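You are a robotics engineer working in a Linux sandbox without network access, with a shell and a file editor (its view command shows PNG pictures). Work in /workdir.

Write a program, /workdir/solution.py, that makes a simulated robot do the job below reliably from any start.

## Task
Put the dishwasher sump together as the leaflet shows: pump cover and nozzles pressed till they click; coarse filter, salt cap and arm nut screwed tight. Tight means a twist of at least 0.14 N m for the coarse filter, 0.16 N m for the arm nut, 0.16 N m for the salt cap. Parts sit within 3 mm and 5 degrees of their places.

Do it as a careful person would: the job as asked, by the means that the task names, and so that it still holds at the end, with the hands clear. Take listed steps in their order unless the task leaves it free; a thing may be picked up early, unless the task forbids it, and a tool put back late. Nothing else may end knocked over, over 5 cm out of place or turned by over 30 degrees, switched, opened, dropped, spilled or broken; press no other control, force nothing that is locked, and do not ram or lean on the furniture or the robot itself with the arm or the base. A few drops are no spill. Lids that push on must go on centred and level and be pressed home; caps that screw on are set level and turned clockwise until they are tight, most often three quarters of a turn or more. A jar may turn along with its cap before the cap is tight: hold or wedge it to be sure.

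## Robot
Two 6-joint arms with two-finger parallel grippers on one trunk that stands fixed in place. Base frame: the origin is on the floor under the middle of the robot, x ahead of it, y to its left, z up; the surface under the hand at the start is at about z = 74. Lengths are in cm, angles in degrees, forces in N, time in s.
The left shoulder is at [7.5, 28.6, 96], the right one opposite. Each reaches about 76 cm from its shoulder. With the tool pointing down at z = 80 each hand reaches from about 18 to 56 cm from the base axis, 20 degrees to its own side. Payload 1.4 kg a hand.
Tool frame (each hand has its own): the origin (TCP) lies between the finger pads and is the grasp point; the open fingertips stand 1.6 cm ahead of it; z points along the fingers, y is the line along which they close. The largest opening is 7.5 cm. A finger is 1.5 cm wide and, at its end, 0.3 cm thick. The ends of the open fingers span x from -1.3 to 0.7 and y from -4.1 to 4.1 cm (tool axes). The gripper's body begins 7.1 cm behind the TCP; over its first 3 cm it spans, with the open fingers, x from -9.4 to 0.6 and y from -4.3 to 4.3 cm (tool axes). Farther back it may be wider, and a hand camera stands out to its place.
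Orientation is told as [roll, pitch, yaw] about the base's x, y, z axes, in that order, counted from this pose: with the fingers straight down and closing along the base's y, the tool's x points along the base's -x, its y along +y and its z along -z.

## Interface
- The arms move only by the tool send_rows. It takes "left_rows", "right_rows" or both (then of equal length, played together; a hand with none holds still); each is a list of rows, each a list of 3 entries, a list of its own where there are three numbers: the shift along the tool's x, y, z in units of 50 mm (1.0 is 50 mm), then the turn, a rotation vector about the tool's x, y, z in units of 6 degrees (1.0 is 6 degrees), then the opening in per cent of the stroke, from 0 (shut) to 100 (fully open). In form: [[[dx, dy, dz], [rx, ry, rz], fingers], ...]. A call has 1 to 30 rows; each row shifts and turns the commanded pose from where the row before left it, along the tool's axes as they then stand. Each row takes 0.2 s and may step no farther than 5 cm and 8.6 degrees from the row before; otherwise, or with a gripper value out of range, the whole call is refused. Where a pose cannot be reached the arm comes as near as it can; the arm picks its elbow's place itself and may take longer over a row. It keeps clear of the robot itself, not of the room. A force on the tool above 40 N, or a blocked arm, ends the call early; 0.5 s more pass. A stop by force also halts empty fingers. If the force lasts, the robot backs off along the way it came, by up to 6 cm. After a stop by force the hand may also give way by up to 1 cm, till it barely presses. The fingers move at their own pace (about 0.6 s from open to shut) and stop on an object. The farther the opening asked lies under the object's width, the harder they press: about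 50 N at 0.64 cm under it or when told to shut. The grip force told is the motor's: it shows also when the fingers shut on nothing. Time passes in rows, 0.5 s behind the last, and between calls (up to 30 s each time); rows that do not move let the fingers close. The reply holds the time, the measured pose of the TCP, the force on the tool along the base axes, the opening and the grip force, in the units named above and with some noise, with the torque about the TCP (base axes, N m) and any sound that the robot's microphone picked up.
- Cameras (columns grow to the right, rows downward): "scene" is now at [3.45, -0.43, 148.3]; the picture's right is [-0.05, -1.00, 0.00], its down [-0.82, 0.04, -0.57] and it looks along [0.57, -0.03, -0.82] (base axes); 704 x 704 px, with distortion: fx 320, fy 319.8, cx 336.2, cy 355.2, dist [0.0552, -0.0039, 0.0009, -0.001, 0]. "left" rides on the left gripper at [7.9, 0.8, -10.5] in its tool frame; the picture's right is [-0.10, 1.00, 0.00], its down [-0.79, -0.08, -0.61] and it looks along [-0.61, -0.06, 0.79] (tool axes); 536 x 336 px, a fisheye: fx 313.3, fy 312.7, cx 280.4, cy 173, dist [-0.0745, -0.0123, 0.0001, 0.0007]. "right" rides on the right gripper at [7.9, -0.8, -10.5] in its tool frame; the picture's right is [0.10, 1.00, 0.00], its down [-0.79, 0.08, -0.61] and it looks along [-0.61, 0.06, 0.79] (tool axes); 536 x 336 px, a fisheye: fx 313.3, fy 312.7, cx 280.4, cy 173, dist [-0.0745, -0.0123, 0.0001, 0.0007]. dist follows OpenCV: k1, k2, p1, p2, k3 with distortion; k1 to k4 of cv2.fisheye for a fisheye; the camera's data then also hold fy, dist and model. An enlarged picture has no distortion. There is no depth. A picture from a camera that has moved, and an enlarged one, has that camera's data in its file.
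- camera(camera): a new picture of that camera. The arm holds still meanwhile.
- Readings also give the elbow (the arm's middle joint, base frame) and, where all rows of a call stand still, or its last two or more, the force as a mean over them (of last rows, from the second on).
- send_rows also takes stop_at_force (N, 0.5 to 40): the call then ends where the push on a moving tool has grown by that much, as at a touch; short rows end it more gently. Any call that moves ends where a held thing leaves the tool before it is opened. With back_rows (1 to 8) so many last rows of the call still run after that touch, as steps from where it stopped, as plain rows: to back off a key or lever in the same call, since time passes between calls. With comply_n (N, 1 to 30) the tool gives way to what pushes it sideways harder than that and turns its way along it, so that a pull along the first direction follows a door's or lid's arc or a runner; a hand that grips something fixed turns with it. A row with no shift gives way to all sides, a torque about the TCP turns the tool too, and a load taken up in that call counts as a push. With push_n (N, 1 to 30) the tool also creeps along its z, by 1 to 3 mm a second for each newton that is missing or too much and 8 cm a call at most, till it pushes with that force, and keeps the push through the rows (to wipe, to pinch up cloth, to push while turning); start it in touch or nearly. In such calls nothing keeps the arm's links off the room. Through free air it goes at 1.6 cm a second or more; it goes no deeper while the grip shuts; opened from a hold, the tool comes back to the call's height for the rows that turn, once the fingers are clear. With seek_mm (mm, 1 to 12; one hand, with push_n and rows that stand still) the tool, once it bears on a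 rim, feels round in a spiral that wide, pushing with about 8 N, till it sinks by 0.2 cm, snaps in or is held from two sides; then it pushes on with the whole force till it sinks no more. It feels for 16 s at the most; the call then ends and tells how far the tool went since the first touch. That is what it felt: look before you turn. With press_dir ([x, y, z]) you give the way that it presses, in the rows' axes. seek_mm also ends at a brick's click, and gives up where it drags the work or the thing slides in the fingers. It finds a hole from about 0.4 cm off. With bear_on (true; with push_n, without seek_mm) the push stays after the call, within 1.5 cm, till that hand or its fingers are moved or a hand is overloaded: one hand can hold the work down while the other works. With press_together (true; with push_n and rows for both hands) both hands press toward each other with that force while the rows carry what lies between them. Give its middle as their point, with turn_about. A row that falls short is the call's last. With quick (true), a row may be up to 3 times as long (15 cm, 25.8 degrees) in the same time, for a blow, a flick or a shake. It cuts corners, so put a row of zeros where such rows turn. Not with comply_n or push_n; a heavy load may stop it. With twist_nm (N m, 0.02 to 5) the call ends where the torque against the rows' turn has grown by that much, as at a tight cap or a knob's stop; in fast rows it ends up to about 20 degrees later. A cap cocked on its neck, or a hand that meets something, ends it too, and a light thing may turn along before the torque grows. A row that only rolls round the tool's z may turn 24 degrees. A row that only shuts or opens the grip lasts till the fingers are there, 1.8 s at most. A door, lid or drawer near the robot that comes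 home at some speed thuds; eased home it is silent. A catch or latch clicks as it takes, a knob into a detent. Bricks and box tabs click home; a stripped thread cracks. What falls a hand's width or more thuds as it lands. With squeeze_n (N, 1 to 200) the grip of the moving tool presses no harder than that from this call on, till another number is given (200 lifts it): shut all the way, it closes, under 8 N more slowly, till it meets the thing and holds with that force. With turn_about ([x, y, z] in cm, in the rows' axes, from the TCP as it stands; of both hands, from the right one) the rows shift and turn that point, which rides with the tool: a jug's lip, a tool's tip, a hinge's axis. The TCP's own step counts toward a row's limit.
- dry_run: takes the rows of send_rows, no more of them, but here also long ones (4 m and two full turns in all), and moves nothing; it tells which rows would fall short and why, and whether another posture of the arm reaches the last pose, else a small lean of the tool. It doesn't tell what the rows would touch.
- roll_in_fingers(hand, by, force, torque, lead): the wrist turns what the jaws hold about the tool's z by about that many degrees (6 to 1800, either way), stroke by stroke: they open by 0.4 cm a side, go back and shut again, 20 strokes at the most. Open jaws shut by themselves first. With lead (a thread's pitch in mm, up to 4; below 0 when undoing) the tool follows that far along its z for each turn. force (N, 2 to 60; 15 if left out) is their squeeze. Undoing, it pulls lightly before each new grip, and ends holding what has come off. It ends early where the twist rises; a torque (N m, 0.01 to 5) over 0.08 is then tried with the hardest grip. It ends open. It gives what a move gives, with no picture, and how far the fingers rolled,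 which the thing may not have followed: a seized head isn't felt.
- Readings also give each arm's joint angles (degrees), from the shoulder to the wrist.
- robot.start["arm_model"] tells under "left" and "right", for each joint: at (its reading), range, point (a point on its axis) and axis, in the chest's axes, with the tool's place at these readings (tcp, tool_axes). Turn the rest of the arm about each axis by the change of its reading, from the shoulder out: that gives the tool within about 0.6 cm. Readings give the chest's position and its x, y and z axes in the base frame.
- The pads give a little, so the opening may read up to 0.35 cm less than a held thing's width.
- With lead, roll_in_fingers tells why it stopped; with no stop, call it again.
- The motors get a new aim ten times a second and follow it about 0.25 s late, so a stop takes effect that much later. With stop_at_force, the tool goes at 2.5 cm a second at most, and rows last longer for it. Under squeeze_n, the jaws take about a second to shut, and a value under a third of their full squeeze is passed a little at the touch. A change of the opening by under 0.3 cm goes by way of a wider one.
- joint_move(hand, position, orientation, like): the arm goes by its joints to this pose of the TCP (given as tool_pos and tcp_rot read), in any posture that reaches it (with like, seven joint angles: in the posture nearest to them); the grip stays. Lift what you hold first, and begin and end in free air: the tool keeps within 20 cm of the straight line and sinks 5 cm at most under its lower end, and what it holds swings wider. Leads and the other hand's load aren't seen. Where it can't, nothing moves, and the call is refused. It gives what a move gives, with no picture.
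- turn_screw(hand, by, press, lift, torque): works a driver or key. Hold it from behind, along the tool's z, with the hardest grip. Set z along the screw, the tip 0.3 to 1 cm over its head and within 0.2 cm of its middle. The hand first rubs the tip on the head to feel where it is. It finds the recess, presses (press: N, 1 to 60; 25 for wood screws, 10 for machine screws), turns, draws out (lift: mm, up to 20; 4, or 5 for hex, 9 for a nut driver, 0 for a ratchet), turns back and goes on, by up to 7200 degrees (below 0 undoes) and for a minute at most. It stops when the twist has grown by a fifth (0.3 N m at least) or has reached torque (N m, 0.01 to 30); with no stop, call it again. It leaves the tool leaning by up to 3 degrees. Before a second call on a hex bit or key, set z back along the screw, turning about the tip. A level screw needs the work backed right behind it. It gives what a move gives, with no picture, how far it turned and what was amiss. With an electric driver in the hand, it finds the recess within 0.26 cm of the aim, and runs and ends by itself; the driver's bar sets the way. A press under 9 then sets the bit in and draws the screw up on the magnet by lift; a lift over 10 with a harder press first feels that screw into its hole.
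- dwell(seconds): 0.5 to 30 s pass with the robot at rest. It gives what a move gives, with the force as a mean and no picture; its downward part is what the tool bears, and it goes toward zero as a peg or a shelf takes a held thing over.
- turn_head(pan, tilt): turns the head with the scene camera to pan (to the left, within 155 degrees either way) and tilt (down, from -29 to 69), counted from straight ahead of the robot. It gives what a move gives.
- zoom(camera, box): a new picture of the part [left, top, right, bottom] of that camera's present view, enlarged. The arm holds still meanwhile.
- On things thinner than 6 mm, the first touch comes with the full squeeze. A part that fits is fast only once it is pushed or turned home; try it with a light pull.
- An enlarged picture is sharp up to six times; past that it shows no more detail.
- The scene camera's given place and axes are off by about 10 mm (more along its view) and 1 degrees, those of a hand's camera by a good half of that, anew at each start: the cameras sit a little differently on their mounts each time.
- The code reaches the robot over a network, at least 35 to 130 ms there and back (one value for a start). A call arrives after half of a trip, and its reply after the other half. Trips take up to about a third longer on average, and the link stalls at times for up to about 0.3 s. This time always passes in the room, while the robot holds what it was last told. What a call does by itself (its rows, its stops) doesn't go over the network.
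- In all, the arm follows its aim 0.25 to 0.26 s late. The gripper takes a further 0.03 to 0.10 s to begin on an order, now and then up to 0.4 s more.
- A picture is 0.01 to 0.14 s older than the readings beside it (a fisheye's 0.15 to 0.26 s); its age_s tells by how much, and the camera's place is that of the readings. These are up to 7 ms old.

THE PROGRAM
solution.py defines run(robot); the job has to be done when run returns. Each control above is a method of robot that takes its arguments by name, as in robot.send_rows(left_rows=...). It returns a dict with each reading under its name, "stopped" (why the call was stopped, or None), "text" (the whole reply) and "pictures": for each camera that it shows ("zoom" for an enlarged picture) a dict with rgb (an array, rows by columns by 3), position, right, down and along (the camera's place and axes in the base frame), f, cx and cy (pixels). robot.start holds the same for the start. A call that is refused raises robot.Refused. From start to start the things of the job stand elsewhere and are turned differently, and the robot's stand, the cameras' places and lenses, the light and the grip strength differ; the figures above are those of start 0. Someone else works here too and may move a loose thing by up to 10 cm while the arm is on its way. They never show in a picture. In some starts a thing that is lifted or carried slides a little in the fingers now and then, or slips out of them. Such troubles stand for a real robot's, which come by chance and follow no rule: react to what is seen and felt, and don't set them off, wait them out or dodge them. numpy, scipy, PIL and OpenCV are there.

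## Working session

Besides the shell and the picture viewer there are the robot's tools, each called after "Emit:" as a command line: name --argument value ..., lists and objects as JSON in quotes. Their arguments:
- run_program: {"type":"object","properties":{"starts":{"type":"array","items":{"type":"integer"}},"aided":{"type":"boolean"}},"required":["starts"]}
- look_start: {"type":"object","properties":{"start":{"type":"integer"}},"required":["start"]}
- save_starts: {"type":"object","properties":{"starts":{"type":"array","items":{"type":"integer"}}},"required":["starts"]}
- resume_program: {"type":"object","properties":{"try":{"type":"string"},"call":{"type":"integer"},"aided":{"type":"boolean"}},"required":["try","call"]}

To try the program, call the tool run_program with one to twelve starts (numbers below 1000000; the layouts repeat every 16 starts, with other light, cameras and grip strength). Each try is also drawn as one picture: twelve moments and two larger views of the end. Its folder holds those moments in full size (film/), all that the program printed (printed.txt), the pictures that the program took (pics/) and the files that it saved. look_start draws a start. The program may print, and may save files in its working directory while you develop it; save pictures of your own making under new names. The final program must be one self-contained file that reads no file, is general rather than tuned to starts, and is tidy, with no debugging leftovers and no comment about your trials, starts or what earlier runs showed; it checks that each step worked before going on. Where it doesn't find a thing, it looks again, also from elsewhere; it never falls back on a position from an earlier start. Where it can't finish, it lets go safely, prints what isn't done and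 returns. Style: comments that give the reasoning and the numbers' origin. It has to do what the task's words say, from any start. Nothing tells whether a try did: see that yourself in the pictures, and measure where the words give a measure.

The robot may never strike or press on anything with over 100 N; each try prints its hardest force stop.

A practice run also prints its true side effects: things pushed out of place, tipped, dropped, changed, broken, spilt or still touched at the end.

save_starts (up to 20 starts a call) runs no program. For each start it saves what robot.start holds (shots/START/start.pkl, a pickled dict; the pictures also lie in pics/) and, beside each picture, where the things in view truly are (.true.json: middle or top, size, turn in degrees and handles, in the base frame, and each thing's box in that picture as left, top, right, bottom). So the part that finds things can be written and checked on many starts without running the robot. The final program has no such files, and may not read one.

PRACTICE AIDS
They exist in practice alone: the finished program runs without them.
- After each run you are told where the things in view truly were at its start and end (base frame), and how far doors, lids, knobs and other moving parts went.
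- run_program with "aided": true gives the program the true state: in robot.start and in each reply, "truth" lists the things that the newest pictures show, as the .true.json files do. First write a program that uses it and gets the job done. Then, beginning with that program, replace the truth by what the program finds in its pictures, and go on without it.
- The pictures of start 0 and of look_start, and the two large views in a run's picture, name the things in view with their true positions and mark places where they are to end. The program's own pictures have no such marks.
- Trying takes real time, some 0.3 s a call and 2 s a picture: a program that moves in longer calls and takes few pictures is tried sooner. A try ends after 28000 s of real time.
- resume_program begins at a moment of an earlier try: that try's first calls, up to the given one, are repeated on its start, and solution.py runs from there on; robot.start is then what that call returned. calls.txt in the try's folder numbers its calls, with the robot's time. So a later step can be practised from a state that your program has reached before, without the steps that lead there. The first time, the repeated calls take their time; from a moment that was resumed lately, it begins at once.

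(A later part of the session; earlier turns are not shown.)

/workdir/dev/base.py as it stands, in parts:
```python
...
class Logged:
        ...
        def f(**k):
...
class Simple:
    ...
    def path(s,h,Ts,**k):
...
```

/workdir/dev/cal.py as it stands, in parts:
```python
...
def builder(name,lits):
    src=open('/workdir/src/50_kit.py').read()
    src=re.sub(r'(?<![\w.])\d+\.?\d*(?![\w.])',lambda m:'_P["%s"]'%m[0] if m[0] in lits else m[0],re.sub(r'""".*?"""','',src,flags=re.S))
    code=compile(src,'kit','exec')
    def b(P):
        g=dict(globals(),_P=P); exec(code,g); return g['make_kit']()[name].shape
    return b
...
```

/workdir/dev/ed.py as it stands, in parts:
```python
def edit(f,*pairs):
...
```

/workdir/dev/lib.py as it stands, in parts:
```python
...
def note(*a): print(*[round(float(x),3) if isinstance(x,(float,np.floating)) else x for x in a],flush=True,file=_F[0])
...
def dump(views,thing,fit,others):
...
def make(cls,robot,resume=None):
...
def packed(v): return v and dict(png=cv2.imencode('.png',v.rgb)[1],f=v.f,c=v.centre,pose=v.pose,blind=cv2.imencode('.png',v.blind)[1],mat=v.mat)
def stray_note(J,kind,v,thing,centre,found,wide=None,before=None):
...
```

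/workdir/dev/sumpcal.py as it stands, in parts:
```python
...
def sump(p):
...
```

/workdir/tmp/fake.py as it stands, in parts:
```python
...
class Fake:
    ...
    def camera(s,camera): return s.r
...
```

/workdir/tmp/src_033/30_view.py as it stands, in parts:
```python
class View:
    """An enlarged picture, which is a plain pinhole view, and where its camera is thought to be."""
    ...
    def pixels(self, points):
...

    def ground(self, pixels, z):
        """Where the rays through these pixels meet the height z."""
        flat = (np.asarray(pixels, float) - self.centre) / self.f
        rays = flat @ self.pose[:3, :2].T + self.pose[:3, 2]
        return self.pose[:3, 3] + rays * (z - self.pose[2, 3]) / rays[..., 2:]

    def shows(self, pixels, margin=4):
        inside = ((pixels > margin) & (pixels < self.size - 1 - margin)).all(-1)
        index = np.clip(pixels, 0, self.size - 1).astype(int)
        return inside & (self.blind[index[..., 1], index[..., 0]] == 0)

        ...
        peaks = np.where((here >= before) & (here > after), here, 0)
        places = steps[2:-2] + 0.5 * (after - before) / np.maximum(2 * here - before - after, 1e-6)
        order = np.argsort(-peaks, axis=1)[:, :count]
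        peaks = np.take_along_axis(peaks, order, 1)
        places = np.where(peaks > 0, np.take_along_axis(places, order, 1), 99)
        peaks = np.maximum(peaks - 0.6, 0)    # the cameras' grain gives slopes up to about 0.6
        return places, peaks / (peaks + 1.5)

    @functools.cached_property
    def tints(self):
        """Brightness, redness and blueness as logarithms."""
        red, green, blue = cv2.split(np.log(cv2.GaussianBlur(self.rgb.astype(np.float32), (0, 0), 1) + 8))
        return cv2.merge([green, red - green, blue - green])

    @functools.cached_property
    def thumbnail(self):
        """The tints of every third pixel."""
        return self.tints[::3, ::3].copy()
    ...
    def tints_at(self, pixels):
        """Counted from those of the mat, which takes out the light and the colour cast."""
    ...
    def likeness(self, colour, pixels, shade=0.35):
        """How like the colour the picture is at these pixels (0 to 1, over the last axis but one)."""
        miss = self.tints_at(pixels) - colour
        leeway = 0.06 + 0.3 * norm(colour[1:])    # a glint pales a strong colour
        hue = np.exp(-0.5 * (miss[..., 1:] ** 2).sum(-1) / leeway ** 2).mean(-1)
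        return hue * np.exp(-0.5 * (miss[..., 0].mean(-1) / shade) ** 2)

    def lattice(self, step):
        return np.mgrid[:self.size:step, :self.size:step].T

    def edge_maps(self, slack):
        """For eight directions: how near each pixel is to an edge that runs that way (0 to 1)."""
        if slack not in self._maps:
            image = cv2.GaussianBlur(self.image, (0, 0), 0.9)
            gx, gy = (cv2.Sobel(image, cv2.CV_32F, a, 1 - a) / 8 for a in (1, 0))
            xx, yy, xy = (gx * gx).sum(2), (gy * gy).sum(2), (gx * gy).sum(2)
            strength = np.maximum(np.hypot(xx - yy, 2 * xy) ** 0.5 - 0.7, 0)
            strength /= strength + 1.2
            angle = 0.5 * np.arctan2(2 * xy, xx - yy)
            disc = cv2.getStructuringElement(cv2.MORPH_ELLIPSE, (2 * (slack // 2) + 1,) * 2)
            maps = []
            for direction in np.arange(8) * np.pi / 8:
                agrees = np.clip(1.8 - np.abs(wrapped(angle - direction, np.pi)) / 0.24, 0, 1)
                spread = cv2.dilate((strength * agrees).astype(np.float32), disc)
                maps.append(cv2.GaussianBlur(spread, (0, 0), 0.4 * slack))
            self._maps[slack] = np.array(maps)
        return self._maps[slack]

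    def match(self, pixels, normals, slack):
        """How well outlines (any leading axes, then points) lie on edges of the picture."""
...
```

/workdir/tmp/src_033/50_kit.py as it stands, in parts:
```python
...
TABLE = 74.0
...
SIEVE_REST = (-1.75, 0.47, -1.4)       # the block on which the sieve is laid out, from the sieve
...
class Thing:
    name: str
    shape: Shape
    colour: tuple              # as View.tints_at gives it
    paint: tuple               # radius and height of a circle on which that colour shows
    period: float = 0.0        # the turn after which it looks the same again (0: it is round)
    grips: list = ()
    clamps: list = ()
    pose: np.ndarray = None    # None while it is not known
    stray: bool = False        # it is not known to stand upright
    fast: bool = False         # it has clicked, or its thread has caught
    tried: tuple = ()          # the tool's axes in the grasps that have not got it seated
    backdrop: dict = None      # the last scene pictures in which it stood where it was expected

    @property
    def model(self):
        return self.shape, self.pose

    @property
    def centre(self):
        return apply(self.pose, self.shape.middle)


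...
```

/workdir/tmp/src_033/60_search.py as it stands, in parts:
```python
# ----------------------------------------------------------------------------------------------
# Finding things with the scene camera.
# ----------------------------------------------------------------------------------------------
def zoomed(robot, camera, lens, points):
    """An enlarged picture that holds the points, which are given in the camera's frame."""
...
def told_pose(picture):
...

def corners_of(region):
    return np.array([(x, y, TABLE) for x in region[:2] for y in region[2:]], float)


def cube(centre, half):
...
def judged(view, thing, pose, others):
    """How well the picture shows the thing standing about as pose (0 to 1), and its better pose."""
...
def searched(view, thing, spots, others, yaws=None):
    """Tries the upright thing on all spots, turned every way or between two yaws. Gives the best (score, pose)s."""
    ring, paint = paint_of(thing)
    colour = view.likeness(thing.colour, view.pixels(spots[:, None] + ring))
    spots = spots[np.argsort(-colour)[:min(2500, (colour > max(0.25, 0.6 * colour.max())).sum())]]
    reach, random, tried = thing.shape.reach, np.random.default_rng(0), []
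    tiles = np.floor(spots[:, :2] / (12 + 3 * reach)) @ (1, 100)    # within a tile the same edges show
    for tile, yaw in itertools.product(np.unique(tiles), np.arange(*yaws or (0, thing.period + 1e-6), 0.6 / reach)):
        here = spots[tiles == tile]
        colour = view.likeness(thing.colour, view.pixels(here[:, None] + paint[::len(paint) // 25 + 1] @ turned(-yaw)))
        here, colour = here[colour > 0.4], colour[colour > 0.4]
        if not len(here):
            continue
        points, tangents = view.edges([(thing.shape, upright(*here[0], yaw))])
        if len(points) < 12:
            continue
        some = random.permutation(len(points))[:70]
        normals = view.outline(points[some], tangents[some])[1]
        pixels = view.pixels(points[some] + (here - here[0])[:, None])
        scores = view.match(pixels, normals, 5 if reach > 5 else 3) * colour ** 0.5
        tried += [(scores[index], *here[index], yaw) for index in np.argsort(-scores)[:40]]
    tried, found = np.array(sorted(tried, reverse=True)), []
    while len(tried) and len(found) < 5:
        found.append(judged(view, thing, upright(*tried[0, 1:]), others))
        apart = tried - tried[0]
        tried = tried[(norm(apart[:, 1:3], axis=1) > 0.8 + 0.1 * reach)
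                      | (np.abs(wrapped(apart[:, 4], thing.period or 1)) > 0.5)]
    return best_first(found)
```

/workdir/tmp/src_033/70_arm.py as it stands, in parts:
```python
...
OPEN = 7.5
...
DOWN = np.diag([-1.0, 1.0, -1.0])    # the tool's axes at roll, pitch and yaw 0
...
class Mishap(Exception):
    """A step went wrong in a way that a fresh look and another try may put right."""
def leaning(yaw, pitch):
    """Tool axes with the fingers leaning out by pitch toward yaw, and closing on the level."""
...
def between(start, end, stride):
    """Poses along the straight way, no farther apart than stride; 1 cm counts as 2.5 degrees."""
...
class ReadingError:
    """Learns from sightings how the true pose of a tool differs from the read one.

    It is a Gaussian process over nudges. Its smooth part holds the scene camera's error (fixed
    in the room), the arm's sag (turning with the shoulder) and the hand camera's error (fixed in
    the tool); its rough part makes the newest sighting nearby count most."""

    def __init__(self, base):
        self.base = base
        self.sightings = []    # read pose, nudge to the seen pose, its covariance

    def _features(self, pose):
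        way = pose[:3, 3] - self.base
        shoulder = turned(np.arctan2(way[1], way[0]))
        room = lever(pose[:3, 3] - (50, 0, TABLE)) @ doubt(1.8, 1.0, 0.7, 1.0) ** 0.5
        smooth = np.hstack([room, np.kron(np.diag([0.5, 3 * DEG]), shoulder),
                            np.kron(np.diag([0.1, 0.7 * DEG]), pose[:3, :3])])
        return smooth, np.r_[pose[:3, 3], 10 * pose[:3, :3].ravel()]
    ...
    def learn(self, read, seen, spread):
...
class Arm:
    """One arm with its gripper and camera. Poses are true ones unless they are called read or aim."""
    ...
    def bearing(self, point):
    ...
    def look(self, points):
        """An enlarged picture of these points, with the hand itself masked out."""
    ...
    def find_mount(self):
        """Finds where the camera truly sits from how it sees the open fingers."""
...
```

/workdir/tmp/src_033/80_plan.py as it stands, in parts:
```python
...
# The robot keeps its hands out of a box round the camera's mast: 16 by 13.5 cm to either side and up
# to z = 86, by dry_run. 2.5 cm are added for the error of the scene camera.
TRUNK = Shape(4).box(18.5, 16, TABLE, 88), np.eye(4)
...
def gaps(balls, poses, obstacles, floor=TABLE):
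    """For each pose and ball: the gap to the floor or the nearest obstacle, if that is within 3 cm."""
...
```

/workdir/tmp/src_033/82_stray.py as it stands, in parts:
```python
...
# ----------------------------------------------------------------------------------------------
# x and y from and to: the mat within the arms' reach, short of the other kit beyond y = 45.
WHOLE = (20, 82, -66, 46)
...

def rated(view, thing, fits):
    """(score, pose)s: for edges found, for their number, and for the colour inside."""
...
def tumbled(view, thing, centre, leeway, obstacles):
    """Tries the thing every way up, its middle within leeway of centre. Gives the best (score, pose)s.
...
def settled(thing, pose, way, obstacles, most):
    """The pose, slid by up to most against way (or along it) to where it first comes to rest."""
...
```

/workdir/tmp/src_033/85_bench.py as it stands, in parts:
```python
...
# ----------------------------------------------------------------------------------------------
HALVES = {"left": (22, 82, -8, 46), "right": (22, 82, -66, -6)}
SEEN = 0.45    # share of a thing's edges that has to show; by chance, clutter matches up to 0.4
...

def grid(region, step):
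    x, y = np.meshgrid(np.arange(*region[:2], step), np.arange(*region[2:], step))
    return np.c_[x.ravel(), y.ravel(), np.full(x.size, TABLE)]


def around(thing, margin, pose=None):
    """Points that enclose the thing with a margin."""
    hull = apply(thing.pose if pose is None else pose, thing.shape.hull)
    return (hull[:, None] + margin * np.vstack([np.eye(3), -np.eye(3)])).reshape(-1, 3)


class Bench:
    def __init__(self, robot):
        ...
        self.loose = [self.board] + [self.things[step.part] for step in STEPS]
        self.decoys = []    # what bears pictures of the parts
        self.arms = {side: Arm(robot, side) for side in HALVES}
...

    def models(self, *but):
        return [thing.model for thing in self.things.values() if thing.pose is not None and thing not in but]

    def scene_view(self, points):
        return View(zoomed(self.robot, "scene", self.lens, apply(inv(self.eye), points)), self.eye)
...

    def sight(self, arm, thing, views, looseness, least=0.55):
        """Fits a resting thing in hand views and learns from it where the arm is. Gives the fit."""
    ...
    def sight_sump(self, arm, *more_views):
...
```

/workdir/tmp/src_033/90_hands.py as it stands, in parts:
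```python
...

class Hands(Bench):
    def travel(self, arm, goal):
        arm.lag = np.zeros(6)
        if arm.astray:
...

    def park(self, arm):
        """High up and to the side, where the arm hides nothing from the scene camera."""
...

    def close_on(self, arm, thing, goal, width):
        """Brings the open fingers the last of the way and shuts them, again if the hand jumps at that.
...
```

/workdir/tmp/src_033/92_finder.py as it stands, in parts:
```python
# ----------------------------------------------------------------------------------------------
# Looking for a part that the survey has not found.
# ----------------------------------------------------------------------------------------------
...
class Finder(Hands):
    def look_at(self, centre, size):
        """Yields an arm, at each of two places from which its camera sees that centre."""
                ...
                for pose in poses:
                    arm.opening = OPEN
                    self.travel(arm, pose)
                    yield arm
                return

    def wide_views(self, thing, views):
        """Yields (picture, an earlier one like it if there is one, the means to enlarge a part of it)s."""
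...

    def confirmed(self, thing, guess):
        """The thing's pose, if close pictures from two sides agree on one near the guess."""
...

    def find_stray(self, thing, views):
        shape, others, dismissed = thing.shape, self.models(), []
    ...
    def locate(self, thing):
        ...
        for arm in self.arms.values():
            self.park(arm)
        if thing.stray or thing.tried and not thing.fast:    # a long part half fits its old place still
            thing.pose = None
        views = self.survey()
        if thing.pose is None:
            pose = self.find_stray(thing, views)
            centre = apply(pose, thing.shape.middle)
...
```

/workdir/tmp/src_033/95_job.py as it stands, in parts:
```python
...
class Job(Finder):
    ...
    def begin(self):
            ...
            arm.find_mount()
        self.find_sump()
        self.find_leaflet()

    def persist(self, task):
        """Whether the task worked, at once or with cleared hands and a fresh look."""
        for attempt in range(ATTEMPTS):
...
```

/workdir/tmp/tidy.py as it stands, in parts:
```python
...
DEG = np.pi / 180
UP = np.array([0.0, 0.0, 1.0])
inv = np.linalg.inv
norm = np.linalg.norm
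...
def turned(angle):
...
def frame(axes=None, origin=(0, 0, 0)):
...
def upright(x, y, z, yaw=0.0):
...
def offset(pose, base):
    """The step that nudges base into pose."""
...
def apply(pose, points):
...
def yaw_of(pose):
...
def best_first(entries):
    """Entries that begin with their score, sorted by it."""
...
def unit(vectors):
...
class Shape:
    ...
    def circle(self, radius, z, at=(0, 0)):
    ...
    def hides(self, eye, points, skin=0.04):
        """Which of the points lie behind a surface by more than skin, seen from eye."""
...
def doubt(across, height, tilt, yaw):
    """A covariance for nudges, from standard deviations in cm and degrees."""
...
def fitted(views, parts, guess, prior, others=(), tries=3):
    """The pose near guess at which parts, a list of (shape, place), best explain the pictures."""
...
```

```bash
cd /workdir && cat dev/ed.py && python - <<'E'
import sys; sys.path.insert(0,'dev')
from ed import *
# ---- view
between('src/30_view.py','    def ground(self, pixels, z):','    def shows(self','')
between('src/30_view.py','''    @functools.cached_property
    def thumbnail(self):''','''    @functools.cached_property
    def mat(self):''','')
between('src/30_view.py','    def lattice(self, step):','    def edge_maps(self','')
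# ---- search
edit('src/60_search.py','''# Finding things with the scene camera.
# ----------------------------------------------------------------------------------------------
''','''# Finding things that stand upright on the mat.
# ----------------------------------------------------------------------------------------------
''','''def corners_of(region):''','''def grid(region, step):
    """Points on the table; a region is x from and to, y from and to."""
    x, y = np.meshgrid(np.arange(*region[:2], step), np.arange(*region[2:], step))
    return np.c_[x.ravel(), y.ravel(), np.full(x.size, TABLE)]


def quarters_of(region):
    x, y = np.linspace(*region[:2], 3), np.linspace(*region[2:], 3)
    return [(*x[i:i + 2], *y[j:j + 2]) for i in (0, 1) for j in (0, 1)]


def corners_of(region):''',
'''    colour = view.likeness(thing.colour, view.pixels(spots[:, None] + ring))
    spots = spots[np.argsort(-colour)[:min(2500, (colour > max(0.25, 0.6 * colour.max())).sum())]]
''','''    colour = view.likeness(thing.colour, view.pixels(spots[:, None] + ring))
    spots = spots[np.argsort(-colour)[:min(2500, (colour > 0.6 * colour.max(initial=0.42)).sum())]]
''',
'''        scores = view.match(pixels, normals, 5 if reach > 5 else 3) * colour ** 0.5
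''','''        scale = max(9, view.f / norm(here[0] - view.pose[:3, 3]))    # pixels to the cm
        scores = view.match(pixels, normals, int((0.5 if reach > 5 else 0.3) * scale) | 1) * colour ** 0.5
''')
edit('src/30_view.py','''        miss = self.tints_at(pixels) - colour
        leeway = 0.06 + 0.3 * norm(colour[1:])    # a glint pales a strong colour
        hue = np.exp(-0.5 * (miss[..., 1:] ** 2).sum(-1) / leeway ** 2).mean(-1)
        return hue * np.exp(-0.5 * (miss[..., 0].mean(-1) / shade) ** 2)
''','''        miss, shown = self.tints_at(pixels) - colour, self.shows(pixels)
        weights = shown / np.maximum(shown.sum(-1, keepdims=True), 0.6 * shown.shape[-1])
        leeway = 0.06 + 0.3 * norm(colour[1:])    # a glint pales a strong colour
        hue = (weights * np.exp(-0.5 * (miss[..., 1:] ** 2).sum(-1) / leeway ** 2)).sum(-1)
        return hue * np.exp(-0.5 * ((weights * miss[..., 0]).sum(-1) / shade) ** 2)
''')
# ---- stray
between('src/82_stray.py','# x and y from and to: the mat','def rated(view','''WHOLE = (20, 82, -66, 46)    # the mat within the arms' reach, short of the other kit beyond y = 45
MESH = 1 / 3
MAT = grid(WHOLE, MESH).reshape(-1, len(np.arange(*WHOLE[:2], MESH)), 3)


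def surface_at(view, end, obstacles):
    """Where the ray toward this point of the table first meets a known thing or the table."""
    points = end + np.arange(30, -0.1, -0.2)[:, None] * unit(view.pose[:3, 3] - end)
    return points[(gaps(np.pad(points, ((0, 0), (0, 1))), [np.eye(4)], obstacles)[0] < 0.11).argmax()]


def mat_in(view, obstacles):
    """Which points of the mat the picture shows with none of the obstacles in the way."""
    bare = view.shows(view.pixels(MAT))
    for shape, pose in obstacles:
        bare[bare] = ~shape.hides(apply(inv(pose), view.pose[:3, 3]), apply(inv(pose), MAT[bare]))
    return bare


def plan_of(view):
    """The picture's tints over the mat, so that two pictures from about one place can be compared."""
    return view.tints_at(view.pixels(MAT))


def mat_tints(view):
    """Of what the picture shows over the mat, the greener half is surely the mat itself."""
    columns, rows = view.pixels(MAT[mat_in(view, [])]).astype(int).T
    tints = view.tints[rows, columns]
    return np.median(tints[tints[:, 1] <= np.median(tints[:, 1])], axis=0)


def clues(view, thing, obstacles, decoys, before):
    """(strength, place)s of patches that are like the thing, and new or not accounted for."""
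    change = 0 if before is None else norm((plan_of(view) - before) * (0.5, 1, 1), axis=2)
    changed = np.clip((change - 0.08) / 0.1, 0, 1)    # the cameras' grain stays under 0.08
    alike = view.likeness(thing.colour, view.pixels(MAT)[:, :, None], 0.7)
    patches = mat_in(view, decoys) * ((0.1 + 0.2 * mat_in(view, obstacles) + changed) * alike + 0.15 * changed)
    patches, found = cv2.GaussianBlur(patches, (0, 0), 0.5 * thing.shape.size / MESH), []
    while len(found) < 4 and patches.any():
        _, strength, _, place = cv2.minMaxLoc(patches)
        cv2.circle(patches, place, int((thing.shape.size + 1.5) / MESH), 0, -1)
        point = surface_at(view, MAT[place[::-1]], obstacles)
        found.append((strength, point + unit(view.pose[:3, 3] - point) * min(thing.shape.middle[2], thing.shape.reach)))
    return found


''')
# ---- bench
between('src/85_bench.py','HALVES = {','def around(thing','')
between('src/85_bench.py','        self.decoys = []','    def models(self','''        self.arms = {side: Arm(robot, side) for side in ("left", "right")}

''')
between('src/85_bench.py','    def scene_view(self, points):','    def sight(self, arm','')
# ---- hands
edit('src/90_hands.py','''

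class Hands(Bench):''','''# Where a hand waits, and a second place: x, y, z, and yaw and pitch in degrees. They are as high as the
# wrist allows, and the camera has the sump and its own half of the mat beside the shut fingers.
POSTS = {"left": ((27, 48, 104, -13, 23), (23, 9, 104, -14, 16)),
         "right": ((23, -48, 104, 7, 21), (26, -15, 103, -12, 16))}


class Hands(Bench):''')
between('src/90_hands.py','    def park(self, arm):','    def close_on(self','''    def to_post(self, arm, post):
        self.travel(arm, frame(leaning(*np.radians(post[3:])), post[:3]))

    def park(self, *arms):
        """High up and to the side, where an arm hides nothing and is in nobody's way."""
        for arm in arms:
            if norm(arm.pose[:3, 3] - POSTS[arm.side][0][:3]) > 4:
                self.to_post(arm, POSTS[arm.side][0])

    def other(self, arm):
        return self.arms["left" if arm.side == "right" else "right"]

    def take_turn(self, arm):
        """Gets the other arm out of the way and, the first time, this one to know its error at the sump."""
        self.park(self.other(arm))
        middle = self.sump.pose[:3, 3]
        # From 11 cm short of the sump and 18 cm up, the camera sees all of it beside the fingers.
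        for turn, pitch in ((0, 16), (25, 24), (-20, 20), (10, 12)):
            if sum(norm(read[:3, 3] - middle) < 25 for read, _, _ in arm.error.sightings) >= 2:
                return
            yaw, arm.opening = arm.bearing(middle) + turn * DEG * np.sign(arm.base[1]), OPEN
            self.travel(arm, frame(leaning(yaw, pitch * DEG), middle + turned(yaw) @ (-11, 0, 18)))
            self.sight_sump(arm)

''')
# ---- finder
between('src/92_finder.py','# Looking for a part that the survey','    def look_at(self','''# Finding the sump, the leaflet and the parts. A scene camera on the head has the best view of the
# mat; one that stands in the room may be metres away, and then the hand cameras do it all.
# ----------------------------------------------------------------------------------------------
HALVES = {"left": (22, 82, -8, 46), "right": (22, 82, -66, -6)}
SEEN = 0.45    # share of a thing's edges that has to show; by chance, clutter matches up to 0.4
SUNK = {"valve ball": 0.2, "yellow nozzle": 0.7, "green nozzle": 0.7}    # into holes of the peg board
# In the sump's frame: behind it and inside its near wall, which no overview shows, then the rest of
# the mat.
LOOKOUTS = [(x, y, 2) for x in (-8, 8, 30, -30, 48) for y in (10, -4, -18)]

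# A picture of a region of the mat; look takes more pictures from the same post.
Overview = collections.namedtuple("Overview", "post region view look")


def overviews_of(regions, post, look):
    return [Overview(post, region, look(corners_of(np.add(region, (0, 6, -6, 6)))), look) for region in regions]


class Finder(Hands):
    def __init__(self, robot):
        super().__init__(robot)
        self.lens = self.eye = None    # of the head's camera
        self.decoys = []               # what bears pictures of the parts

    def head_view(self, points):
        return View(zoomed(self.robot, "scene", self.lens, apply(inv(self.eye), points)), self.eye)

    def sump_seen(self, look):
        """Where a camera sees the sump, or None. Six degrees off, it mistakes the table's height by 4 cm."""
        region, model = (34, 64, -24, 12), [(self.sump.shape, np.eye(4))]
        view = look(corners_of(np.add(region, (0, 0, -10, 10))))
        found = [entry for height in (-4, -2, 0, 2, 4)
                 for entry in searched(view, self.sump, grid(region, 0.6) + height * UP, [])]
        for score, guess in best_first(found)[:3]:
            view = look(around(self.sump, 2, guess))
            ray = unit(guess[:3, 3] - view.pose[:3, 3])
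            fit = fitted([view], model, guess, doubt(0.3, 0.3, 2, 2) + block_diag(2 * np.outer(ray, ray), 0 * DOWN))
            note("sump", score, fit.quality, fit.count, fit.pose[:3, 3], offset(fit.pose, guess) * U)
            dump([view], self.sump, fit, [])
            if fit.quality > 0.7:
                return fit.pose
        return None

    def find_sump(self):
        """The hands' angles are unsure but their places hardly, so the sump is set by those two places."""
        sightings = []
        for arm in self.arms.values():
            for post in POSTS[arm.side]:
                self.watch_from(arm, post)
                arm.mat = mat_tints(arm.look(corners_of(HALVES[arm.side])))
                pose = self.sump_seen(arm.look)
                if pose is not None:
                    sightings.append((arm.read, inv(pose) @ arm.pose))
                    break
            else:
                raise Mishap(f"the {arm.side} camera does not see the sump")
        read, seen = np.array(sightings)[..., :3, 3].transpose(1, 0, 2)
        yaw = np.arctan2(*(read[0] - read[1])[1::-1]) - np.arctan2(*(seen[0] - seen[1])[1::-1])
        self.sump.pose = upright(*(read.mean(0) - turned(yaw) @ seen.mean(0))[:2], TABLE, yaw)
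        note("SUMP", self.sump.pose[:3, 3], yaw_of(self.sump.pose) / DEG)
        for arm, (tool_read, tool_seen) in zip(self.arms.values(), sightings):
            arm.error.learn(tool_read, self.sump.pose @ tool_seen, doubt(0.1, 0.1, 0.1, 0.1))

    def aim_head(self):
        """Centres the mat in the head's camera, and locates that by the sump."""
        self.park(*self.arms.values())
        self.robot.turn_head(pan=-8, tilt=57)
        self.lens = self.robot.camera(camera="scene")["pictures"]["scene"]
        self.eye = told_pose(self.lens)
        pose = self.sump_seen(self.head_view)
        self.eye = None if pose is None else self.sump.pose @ inv(pose) @ self.eye

    def watch_from(self, arm, post):
        self.park(self.other(arm))
        arm.opening = 0.3    # all but shut, the fingers hide least
        self.to_post(arm, post)
        if self.sump.pose is not None:
            self.sight_sump(arm)

    def overviews(self):
        """Yields lists of overviews: from the head, from the waiting hands, from each hand's second post."""
        def from_hand(arm, index):
            self.watch_from(arm, POSTS[arm.side][index])
            return overviews_of(quarters_of(HALVES[arm.side]), index, arm.look)

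        self.park(*self.arms.values())
        if self.eye is not None:
            yield overviews_of(HALVES.values(), "head", self.head_view)
        yield [overview for arm in self.arms.values() for overview in from_hand(arm, 0)]
        for arm in self.arms.values():
            yield from_hand(arm, 1)

    def find_leaflet(self):
        """It stands behind the sump and faces the robot, and the hands have to keep off it."""
        leaflet, region = self.things["leaflet"], (64, 86, -34, 22)
        looks = [arm.look for arm in self.arms.values()] if self.eye is None else [self.head_view]
        found = best_first(entry for look in looks for entry in searched(
            look(cube(np.array([75, -6, TABLE + 13]), (8, 42, 13))), leaflet, grid(region, 0.5), [self.sump.model],
            (-125 * DEG, -55 * DEG)))
        note("leaflet", [(round(f[0], 2), f[1][:2, 3].round(), round(yaw_of(f[1]) / DEG)) for f in found[:3]])
        if found and found[0][0] > SEEN:
            leaflet.pose = found[0][1]
            self.decoys = [leaflet.model]

    def spots_for(self, thing, region):
        """Where the thing could lie: on the mat or on the peg board, and not inside another thing."""
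        spots = grid(region, 0.5 if np.ptp(thing.shape.hull[:, 0]) > 10 else 0.25)
        for other in self.things.values():
            if other.pose is None or other is thing:
                continue
            local, hull = apply(inv(other.pose), spots * (1, 1, 0) + UP * other.centre[2]), other.shape.hull
            inside = ((local > 0.9 * hull.min(0)) & (local < 0.9 * hull.max(0))).all(1)
            if other is self.board:
                spots[inside, 2] += 1.3 - SUNK.get(thing.name.rstrip(" 12"), 0)
            elif other.name == "sieve rest":
                spots[inside, 2] -= SIEVE_REST[2]
            else:
                spots = spots[~inside]
        if thing.name == "flat sieve" and self.things["sieve rest"].pose is None:
            spots[:, 2] -= SIEVE_REST[2]    # it hides its rest
        return spots

    def standing(self, thing, overviews):
        """The best (score, pose) that the upright thing has in any of the overviews."""
        found = [entry for _, region, view, _ in overviews
                 for entry in searched(view, thing, self.spots_for(thing, region), self.models())]
        note("  standing", thing.name, *["%.2f%s" % (s, p[:2, 3].round(1)) for s, p in best_first(found)[:4]])
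        return best_first([(0, None), *found])[0]

    def survey(self):
        """Looks for the loose things where they last were, and for the missing ones all over the mat."""
        # The large things go first, since they carry or hide the small ones.
        things = sorted((thing for thing in self.loose if not thing.stray and not thing.fast),
                        key=lambda thing: -np.prod(np.ptp(thing.shape.hull, axis=0)))
        for overviews in self.overviews():
            for thing in things:
                if thing.pose is not None and all(judged(view, thing, thing.pose, self.models(thing))[0] < SEEN
                                                  for _, _, view, _ in overviews):
                    note("survey: lost", thing.name)
                    thing.pose = None
            backdrop = {overview[:2]: plan_of(overview.view) for overview in overviews}
            for thing in things:
                if thing.pose is None:
                    score, pose = self.standing(thing, overviews)
                    thing.pose = pose if score > SEEN else None
                if thing.pose is not None:
                    thing.backdrop = backdrop
            things = [thing for thing in things if thing.pose is None]
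            if not things:
                break
        sieve, rest = self.things["flat sieve"], self.things["sieve rest"]
        if rest.pose is None and sieve.pose is not None:
            rest.pose = sieve.pose @ upright(*SIEVE_REST)

''')
between('src/92_finder.py','    def wide_views(self','    def confirmed(self','''    def close_views(self):
        for centre in apply(self.sump.pose, LOOKOUTS):
            for arm in itertools.islice(self.look_at(centre, 11), 1):
                yield overviews_of([tuple(centre[[0, 0, 1, 1]] + (-12, 6, -6, 6))], "close", arm.look)

''')
between('src/92_finder.py','    def find_stray(self','        if thing.stray or thing.tried','''    def guesses(self, thing, overviews):
        """(score, pose)s from enlarged pictures of the best clues; it may also stand in its old place."""
        shape, others, visited = thing.shape, self.models(), []
        found = [self.standing(thing, overviews)]
        for _, centre, (*_, view, look) in best_first(
                (*clue, overview) for overview in overviews
                for clue in clues(overview.view, thing, others, self.decoys, thing.backdrop.get(overview[:2]))):
            if any(norm(centre - old) < 0.5 * shape.size + 0.5 for old in visited):
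                continue
            visited.append(centre)
            close = look(cube(centre, shape.size + 1))
            close.mat = view.mat
            best = tumbled(close, thing, centre, 0.8 + 0.3 * shape.size, others)[:1]
            stray_note(self, "clue", close, thing, centre, best, view)    #dev
            found += [(score, settled(thing, pose, unit(view.pose[:3, 3] - centre), others, 4)) for score, pose in best]
            if best and best[0][0] > 0.7 or len(visited) == 8:
                break
        return best_first(found)

    def find_stray(self, thing):
        dismissed = []
        for overviews in itertools.chain(self.overviews(), self.close_views()):
            for score, guess in self.guesses(thing, overviews)[:3]:
                if score > 0.42 and all(norm((guess - old)[:3, 3]) > 1 for old in dismissed):
                    pose = self.confirmed(thing, guess)
                    if pose is not None:
                        return pose
                    dismissed.append(guess)
        raise Mishap(f"the {thing.name} is not to be found")

    def locate(self, thing):
        """Brings up to date where the loose things are, and this one above all."""
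''')
edit('src/92_finder.py','        views = self.survey()\n','        self.survey()\n','self.find_stray(thing, views)','self.find_stray(thing)')
edit('src/50_kit.py','    backdrop: dict = None      # the last scene pictures in which it stood where it was expected','    backdrop: dict = dataclasses.field(default_factory=dict)    # the mat, when it last stood there')
edit('src/95_job.py','''        self.find_sump()
        self.find_leaflet()
''','''        self.find_sump()
        if "head pan, tilt" in self.robot.start:
            self.aim_head()
        self.find_leaflet()
''','''            self.park(arm)
            arm.find_mount()
''','''            arm.opening = OPEN
            self.to_post(arm, POSTS[arm.side][0])
            arm.find_mount()
''')
edit('src/70_arm.py','''Its smooth part holds the scene camera's error (fixed
    in the room), the arm's sag''','''Its smooth part holds the error of the sump's place (fixed
    in the room), the arm's sag''','doubt(1.8, 1.0, 0.7, 1.0)','doubt(1.0, 0.7, 0.5, 0.7)')
edit('src/80_plan.py','''2.5 cm are added for the error of the scene camera.''','''2.5 cm are added for the error of the readings.''')
E
python dev/build.py tmp/tidy.py; cat dev/base.py | head -40
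cat > dev/look.py <<'E'
import sys; sys.path.insert(0,'/workdir/dev')
from lib import *
import lib
def run(robot):
    J=make(Job,robot); R=J.robot; T={}
    R.start={k:v for k,v in R.start.items() if k!='head pan, tilt'}
    t=time.process_time(); J.begin(); t1=time.process_time()
    S=upright(48.98,-7.23,74,-np.pi/2); C=S@inv(J.sump.pose); L=J.things['leaflet'].pose
    print('sump',(offset(J.sump.pose,S)*U)[[0,1,5]].round(1),'leaf',L is not None and (C@L)[:2,3].round(),'cpu',round(t1-t))
    rounds=[[(o.post,o.region,packed(o.view)) for o in g] for g in J.overviews()]
    pickle.dump(dict(rounds=rounds,sump=J.sump.pose,leaflet=L),open('rounds.pkl','wb'))
E
cp dev/look.py solution.py
```

```text
def edit(f,*pairs):
    f='/workdir/src/'+f if '/' not in f else f
    s=open(f).read()
    for a,b in zip(pairs[::2],pairs[1::2]):
        assert s.count(a)==1,(f,a,s.count(a))
        s=s.replace(a,b)
    open(f,'w').write(s)
def between(f,a,b,new):
    """replaces from a up to (not including) b"""
    f='/workdir/src/'+f if '/' not in f else f
    s=open(f).read(); assert s.count(a)==1,(a,s.count(a)); i=s.index(a); j=s.index(b,i+1) if b else len(s)
    open(f,'w').write(s[:i]+new+s[j:])
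unused []
undefined ['trouble']
long [] 2248 lines
import cv2, numpy as np, time, os, sys, pickle, json, glob
from scipy.spatial.transform import Rotation as Rot
np.set_printoptions(precision=2,suppress=True,linewidth=170)
R0=np.diag([-1.,1,-1])
def rot(rpy): return Rot.from_euler('xyz',rpy,degrees=True).as_matrix()@R0
def expm(v): return cv2.Rodrigues(np.asarray(v,float))[0]
def logm(R): return Rot.from_matrix(R).as_rotvec()
def frame(R=None,p=(0,0,0)):
    T=np.eye(4)
    if R is not None: T[:3,:3]=R[:3,:3]
    T[:3,3]=p; return T
inv=np.linalg.inv
class Logged:
    """logs every call and reply (without rgb)"""
    def __init__(s,robot):
        s.r=robot; s.start=robot.start; s.Refused=robot.Refused; s.f=open('log.pkl','wb'); s.n=0; s.put('start',{},robot.start)
    def put(s,name,k,r):
        r=dict(r); r['pictures']={c:{a:b for a,b in p.items() if a!='rgb'} for c,p in r.get('pictures',{}).items()}
        pickle.dump((s.n,name,k,r),s.f); s.f.flush()
    def __getattr__(s,name):
        def f(**k):
            r=getattr(s.r,name)(**k); s.last=r; s.n+=1; s.put(name,k,r); return r
        return f
def load(run):
    L=[]
    with open(run+'/log.pkl','rb') as f:
        while True:
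            try: L.append(pickle.load(f))
            except EOFError: break
    files=sorted(glob.glob(run+'/pics/*.png'),key=lambda x:int(os.path.basename(x).split('_')[0]))
    n=sum(len(e[3]['pictures']) for e in L[1:])
    files=files[len(files)-n:]; i=0
    for e in L[1:]:
        for p in e[3]['pictures'].values():
            p['file']=files[i]; i+=1
    return L
class Kin:
    def __init__(s,start,h):
        m=start['arm_model'][h]; j=[0,1,3,4,5,6]; c=np.array(start['chest position'])
        s.at=np.radians(m['at'])[j]; s.rng=np.radians(m['range'])[j]; s.pt=np.array(m['point'])[j]+c
```

```bash
cd /workdir; ls; wc -l src/*; cat dev/look.py; cat src/92_finder.py
```

```text
__pycache__
dev
mont.py
pics
runs
shots
solution.py
src
start0
tmp
    19 src/00_head.txt
    72 src/10_geometry.py
   158 src/20_shape.py
   125 src/30_view.py
   100 src/40_fit.py
   173 src/50_kit.py
    91 src/60_search.py
   264 src/70_arm.py
   178 src/80_plan.py
   194 src/82_stray.py
   113 src/85_bench.py
   217 src/90_hands.py
   237 src/92_finder.py
   343 src/95_job.py
  2284 total
import sys; sys.path.insert(0,'/workdir/dev')
from lib import *
import lib
def run(robot):
    J=make(Job,robot); R=J.robot; T={}
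    R.start={k:v for k,v in R.start.items() if k!='head pan, tilt'}
    t=time.process_time(); J.begin(); t1=time.process_time()
    S=upright(48.98,-7.23,74,-np.pi/2); C=S@inv(J.sump.pose); L=J.things['leaflet'].pose
    print('sump',(offset(J.sump.pose,S)*U)[[0,1,5]].round(1),'leaf',L is not None and (C@L)[:2,3].round(),'cpu',round(t1-t))
    rounds=[[(o.post,o.region,packed(o.view)) for o in g] for g in J.overviews()]
    pickle.dump(dict(rounds=rounds,sump=J.sump.pose,leaflet=L),open('rounds.pkl','wb'))


# ----------------------------------------------------------------------------------------------
# Finding the sump, the leaflet and the parts. A scene camera on the head has the best view of the
# mat; one that stands in the room may be metres away, and then the hand cameras do it all.
# ----------------------------------------------------------------------------------------------
HALVES = {"left": (22, 82, -8, 46), "right": (22, 82, -66, -6)}
SEEN = 0.45    # share of a thing's edges that has to show; by chance, clutter matches up to 0.4
SUNK = {"valve ball": 0.2, "yellow nozzle": 0.7, "green nozzle": 0.7}    # into holes of the peg board
# In the sump's frame: behind it and inside its near wall, which no overview shows, then the rest of
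# the mat.
LOOKOUTS = [(x, y, 2) for x in (-8, 8, 30, -30, 48) for y in (10, -4, -18)]

# A picture of a region of the mat; look takes more pictures from the same post.
Overview = collections.namedtuple("Overview", "post region view look")


def overviews_of(regions, post, look):
    return [Overview(post, region, look(corners_of(np.add(region, (0, 6, -6, 6)))), look) for region in regions]


class Finder(Hands):
    def __init__(self, robot):
        super().__init__(robot)
        self.lens = self.eye = None    # of the head's camera
        self.decoys = []               # what bears pictures of the parts

    def head_view(self, points):
        return View(zoomed(self.robot, "scene", self.lens, apply(inv(self.eye), points)), self.eye)

    def sump_seen(self, look):
        """Where a camera sees the sump, or None. Six degrees off, it mistakes the table's height by 4 cm."""
        region, model = (34, 64, -24, 12), [(self.sump.shape, np.eye(4))]
        view = look(corners_of(np.add(region, (0, 0, -10, 10))))
        found = [entry for height in (-4, -2, 0, 2, 4)
                 for entry in searched(view, self.sump, grid(region, 0.6) + height * UP, [])]
        for score, guess in best_first(found)[:3]:
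            view = look(around(self.sump, 2, guess))
            ray = unit(guess[:3, 3] - view.pose[:3, 3])
            fit = fitted([view], model, guess, doubt(0.3, 0.3, 2, 2) + block_diag(2 * np.outer(ray, ray), 0 * DOWN))
            note("sump", score, fit.quality, fit.count, fit.pose[:3, 3], offset(fit.pose, guess) * U)
            dump([view], self.sump, fit, [])
            if fit.quality > 0.7:
                return fit.pose
        return None

    def find_sump(self):
        """The hands' angles are unsure but their places hardly, so the sump is set by those two places."""
        sightings = []
        for arm in self.arms.values():
            for post in POSTS[arm.side]:
                self.watch_from(arm, post)
                arm.mat = mat_tints(arm.look(corners_of(HALVES[arm.side])))
                pose = self.sump_seen(arm.look)
                if pose is not None:
                    sightings.append((arm.read, inv(pose) @ arm.pose))
                    break
            else:
                raise Mishap(f"the {arm.side} camera does not see the sump")
        read, seen = np.array(sightings)[..., :3, 3].transpose(1, 0, 2)
        yaw = np.arctan2(*(read[0] - read[1])[1::-1]) - np.arctan2(*(seen[0] - seen[1])[1::-1])
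        self.sump.pose = upright(*(read.mean(0) - turned(yaw) @ seen.mean(0))[:2], TABLE, yaw)
        note("SUMP", self.sump.pose[:3, 3], yaw_of(self.sump.pose) / DEG)
        for arm, (tool_read, tool_seen) in zip(self.arms.values(), sightings):
            arm.error.learn(tool_read, self.sump.pose @ tool_seen, doubt(0.1, 0.1, 0.1, 0.1))

    def aim_head(self):
        """Centres the mat in the head's camera, and locates that by the sump."""
        self.park(*self.arms.values())
        self.robot.turn_head(pan=-8, tilt=57)
        self.lens = self.robot.camera(camera="scene")["pictures"]["scene"]
        self.eye = told_pose(self.lens)
        pose = self.sump_seen(self.head_view)
        self.eye = None if pose is None else self.sump.pose @ inv(pose) @ self.eye

    def watch_from(self, arm, post):
        self.park(self.other(arm))
        arm.opening = 0.3    # all but shut, the fingers hide least
        self.to_post(arm, post)
        if self.sump.pose is not None:
            self.sight_sump(arm)

    def overviews(self):
        """Yields lists of overviews: from the head, from the waiting hands, from each hand's second post."""
        def from_hand(arm, index):
            self.watch_from(arm, POSTS[arm.side][index])
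            return overviews_of(quarters_of(HALVES[arm.side]), index, arm.look)

        self.park(*self.arms.values())
        if self.eye is not None:
            yield overviews_of(HALVES.values(), "head", self.head_view)
        yield [overview for arm in self.arms.values() for overview in from_hand(arm, 0)]
        for arm in self.arms.values():
            yield from_hand(arm, 1)

    def find_leaflet(self):
        """It stands behind the sump and faces the robot, and the hands have to keep off it."""
        leaflet, region = self.things["leaflet"], (64, 86, -34, 22)
        looks = [arm.look for arm in self.arms.values()] if self.eye is None else [self.head_view]
        found = best_first(entry for look in looks for entry in searched(
            look(cube(np.array([75, -6, TABLE + 13]), (8, 42, 13))), leaflet, grid(region, 0.5), [self.sump.model],
            (-125 * DEG, -55 * DEG)))
        note("leaflet", [(round(f[0], 2), f[1][:2, 3].round(), round(yaw_of(f[1]) / DEG)) for f in found[:3]])
        if found and found[0][0] > SEEN:
            leaflet.pose = found[0][1]
            self.decoys = [leaflet.model]

    def spots_for(self, thing, region):
        """Where the thing could lie: on the mat or on the peg board, and not inside another thing."""
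        spots = grid(region, 0.5 if np.ptp(thing.shape.hull[:, 0]) > 10 else 0.25)
        for other in self.things.values():
            if other.pose is None or other is thing:
                continue
            local, hull = apply(inv(other.pose), spots * (1, 1, 0) + UP * other.centre[2]), other.shape.hull
            inside = ((local > 0.9 * hull.min(0)) & (local < 0.9 * hull.max(0))).all(1)
            if other is self.board:
                spots[inside, 2] += 1.3 - SUNK.get(thing.name.rstrip(" 12"), 0)
            elif other.name == "sieve rest":
                spots[inside, 2] -= SIEVE_REST[2]
            else:
                spots = spots[~inside]
        if thing.name == "flat sieve" and self.things["sieve rest"].pose is None:
            spots[:, 2] -= SIEVE_REST[2]    # it hides its rest
        return spots

    def standing(self, thing, overviews):
        """The best (score, pose) that the upright thing has in any of the overviews."""
        found = [entry for _, region, view, _ in overviews
                 for entry in searched(view, thing, self.spots_for(thing, region), self.models())]
        note("  standing", thing.name, *["%.2f%s" % (s, p[:2, 3].round(1)) for s, p in best_first(found)[:4]])
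        return best_first([(0, None), *found])[0]

    def survey(self):
        """Looks for the loose things where they last were, and for the missing ones all over the mat."""
        # The large things go first, since they carry or hide the small ones.
        things = sorted((thing for thing in self.loose if not thing.stray and not thing.fast),
                        key=lambda thing: -np.prod(np.ptp(thing.shape.hull, axis=0)))
        for overviews in self.overviews():
            for thing in things:
                if thing.pose is not None and all(judged(view, thing, thing.pose, self.models(thing))[0] < SEEN
                                                  for _, _, view, _ in overviews):
                    note("survey: lost", thing.name)
                    thing.pose = None
            backdrop = {overview[:2]: plan_of(overview.view) for overview in overviews}
            for thing in things:
                if thing.pose is None:
                    score, pose = self.standing(thing, overviews)
                    thing.pose = pose if score > SEEN else None
                if thing.pose is not None:
                    thing.backdrop = backdrop
            things = [thing for thing in things if thing.pose is None]
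            if not things:
                break
        sieve, rest = self.things["flat sieve"], self.things["sieve rest"]
        if rest.pose is None and sieve.pose is not None:
            rest.pose = sieve.pose @ upright(*SIEVE_REST)

    def look_at(self, centre, size):
        """Yields an arm, at each of two places from which its camera sees that centre."""
        for arm in sorted(self.arms.values(), key=lambda arm: norm(centre - arm.base)):
            poses = viewpoints(arm, centre, size, self.models())
            if len(poses) == 2:
                self.take_turn(arm)
                for pose in poses:
                    arm.opening = OPEN
                    self.travel(arm, pose)
                    yield arm
                return

    def close_views(self):
        for centre in apply(self.sump.pose, LOOKOUTS):
            for arm in itertools.islice(self.look_at(centre, 11), 1):
                yield overviews_of([tuple(centre[[0, 0, 1, 1]] + (-12, 6, -6, 6))], "close", arm.look)

    def confirmed(self, thing, guess):
        """The thing's pose, if close pictures from two sides agree on one near the guess."""
        shape, found = thing.shape, None
        centre = apply(guess, shape.middle)
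        for arm in self.look_at(centre, shape.size):
            if norm(centre - self.sump.centre) < 18:
                self.sight_sump(arm)
            view, others = arm.look(cube(centre, 0.7 * shape.size + 1.2)), self.models()
            if found is None:
                found = tumbled(view, thing, centre, 1.3, others)
                found = best_first(found + rated(view, thing, [refitted(view, thing, guess, 0.6, 5, others)]))[:6]
            else:
                again = rated(view, thing, [refitted(view, thing, pose, 0.5, 3, others) for _, pose in found])
                found = best_first([((first[0] * second[0]) ** 0.5, second[1]) for first, second in zip(found, again)])
            stray_note(self, "hand", view, thing, centre, found)    #dev
            if not found or found[0][0] < 0.5:
                return None
        return found and settled(thing, found[0][1], UP, self.models(), 1.0)

    def guesses(self, thing, overviews):
        """(score, pose)s from enlarged pictures of the best clues; it may also stand in its old place."""
        shape, others, visited = thing.shape, self.models(), []
        found = [self.standing(thing, overviews)]
        for _, centre, (*_, view, look) in best_first(
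                (*clue, overview) for overview in overviews
                for clue in clues(overview.view, thing, others, self.decoys, thing.backdrop.get(overview[:2]))):
            if any(norm(centre - old) < 0.5 * shape.size + 0.5 for old in visited):
                continue
            visited.append(centre)
            close = look(cube(centre, shape.size + 1))
            close.mat = view.mat
            best = tumbled(close, thing, centre, 0.8 + 0.3 * shape.size, others)[:1]
            stray_note(self, "clue", close, thing, centre, best, view)    #dev
            found += [(score, settled(thing, pose, unit(view.pose[:3, 3] - centre), others, 4)) for score, pose in best]
            if best and best[0][0] > 0.7 or len(visited) == 8:
                break
        return best_first(found)

    def find_stray(self, thing):
        dismissed = []
        for overviews in itertools.chain(self.overviews(), self.close_views()):
            for score, guess in self.guesses(thing, overviews)[:3]:
                if score > 0.42 and all(norm((guess - old)[:3, 3]) > 1 for old in dismissed):
                    pose = self.confirmed(thing, guess)
                    if pose is not None:
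                        return pose
                    dismissed.append(guess)
        raise Mishap(f"the {thing.name} is not to be found")

    def locate(self, thing):
        """Brings up to date where the loose things are, and this one above all."""
        if thing.stray or thing.tried and not thing.fast:    # a long part half fits its old place still
            thing.pose = None
        self.survey()
        if thing.pose is None:
            pose = self.find_stray(thing)
            centre = apply(pose, thing.shape.middle)
            if thing.name == "thrust ring" and pose[2, 2] < 0:    # it is the same on both sides
                pose = pose @ frame(DOWN)
            thing.stray = tilt_of(pose) > 4 * DEG and not thing.shape.spheres
            thing.pose = thing.shape.centred(pose if thing.stray else turned(yaw_of(pose)), centre)
            thing.tried = ()
            note("FOUND", thing.name, thing.centre, tilt_of(thing.pose) / DEG, truth(self.robot.last, thing))
```

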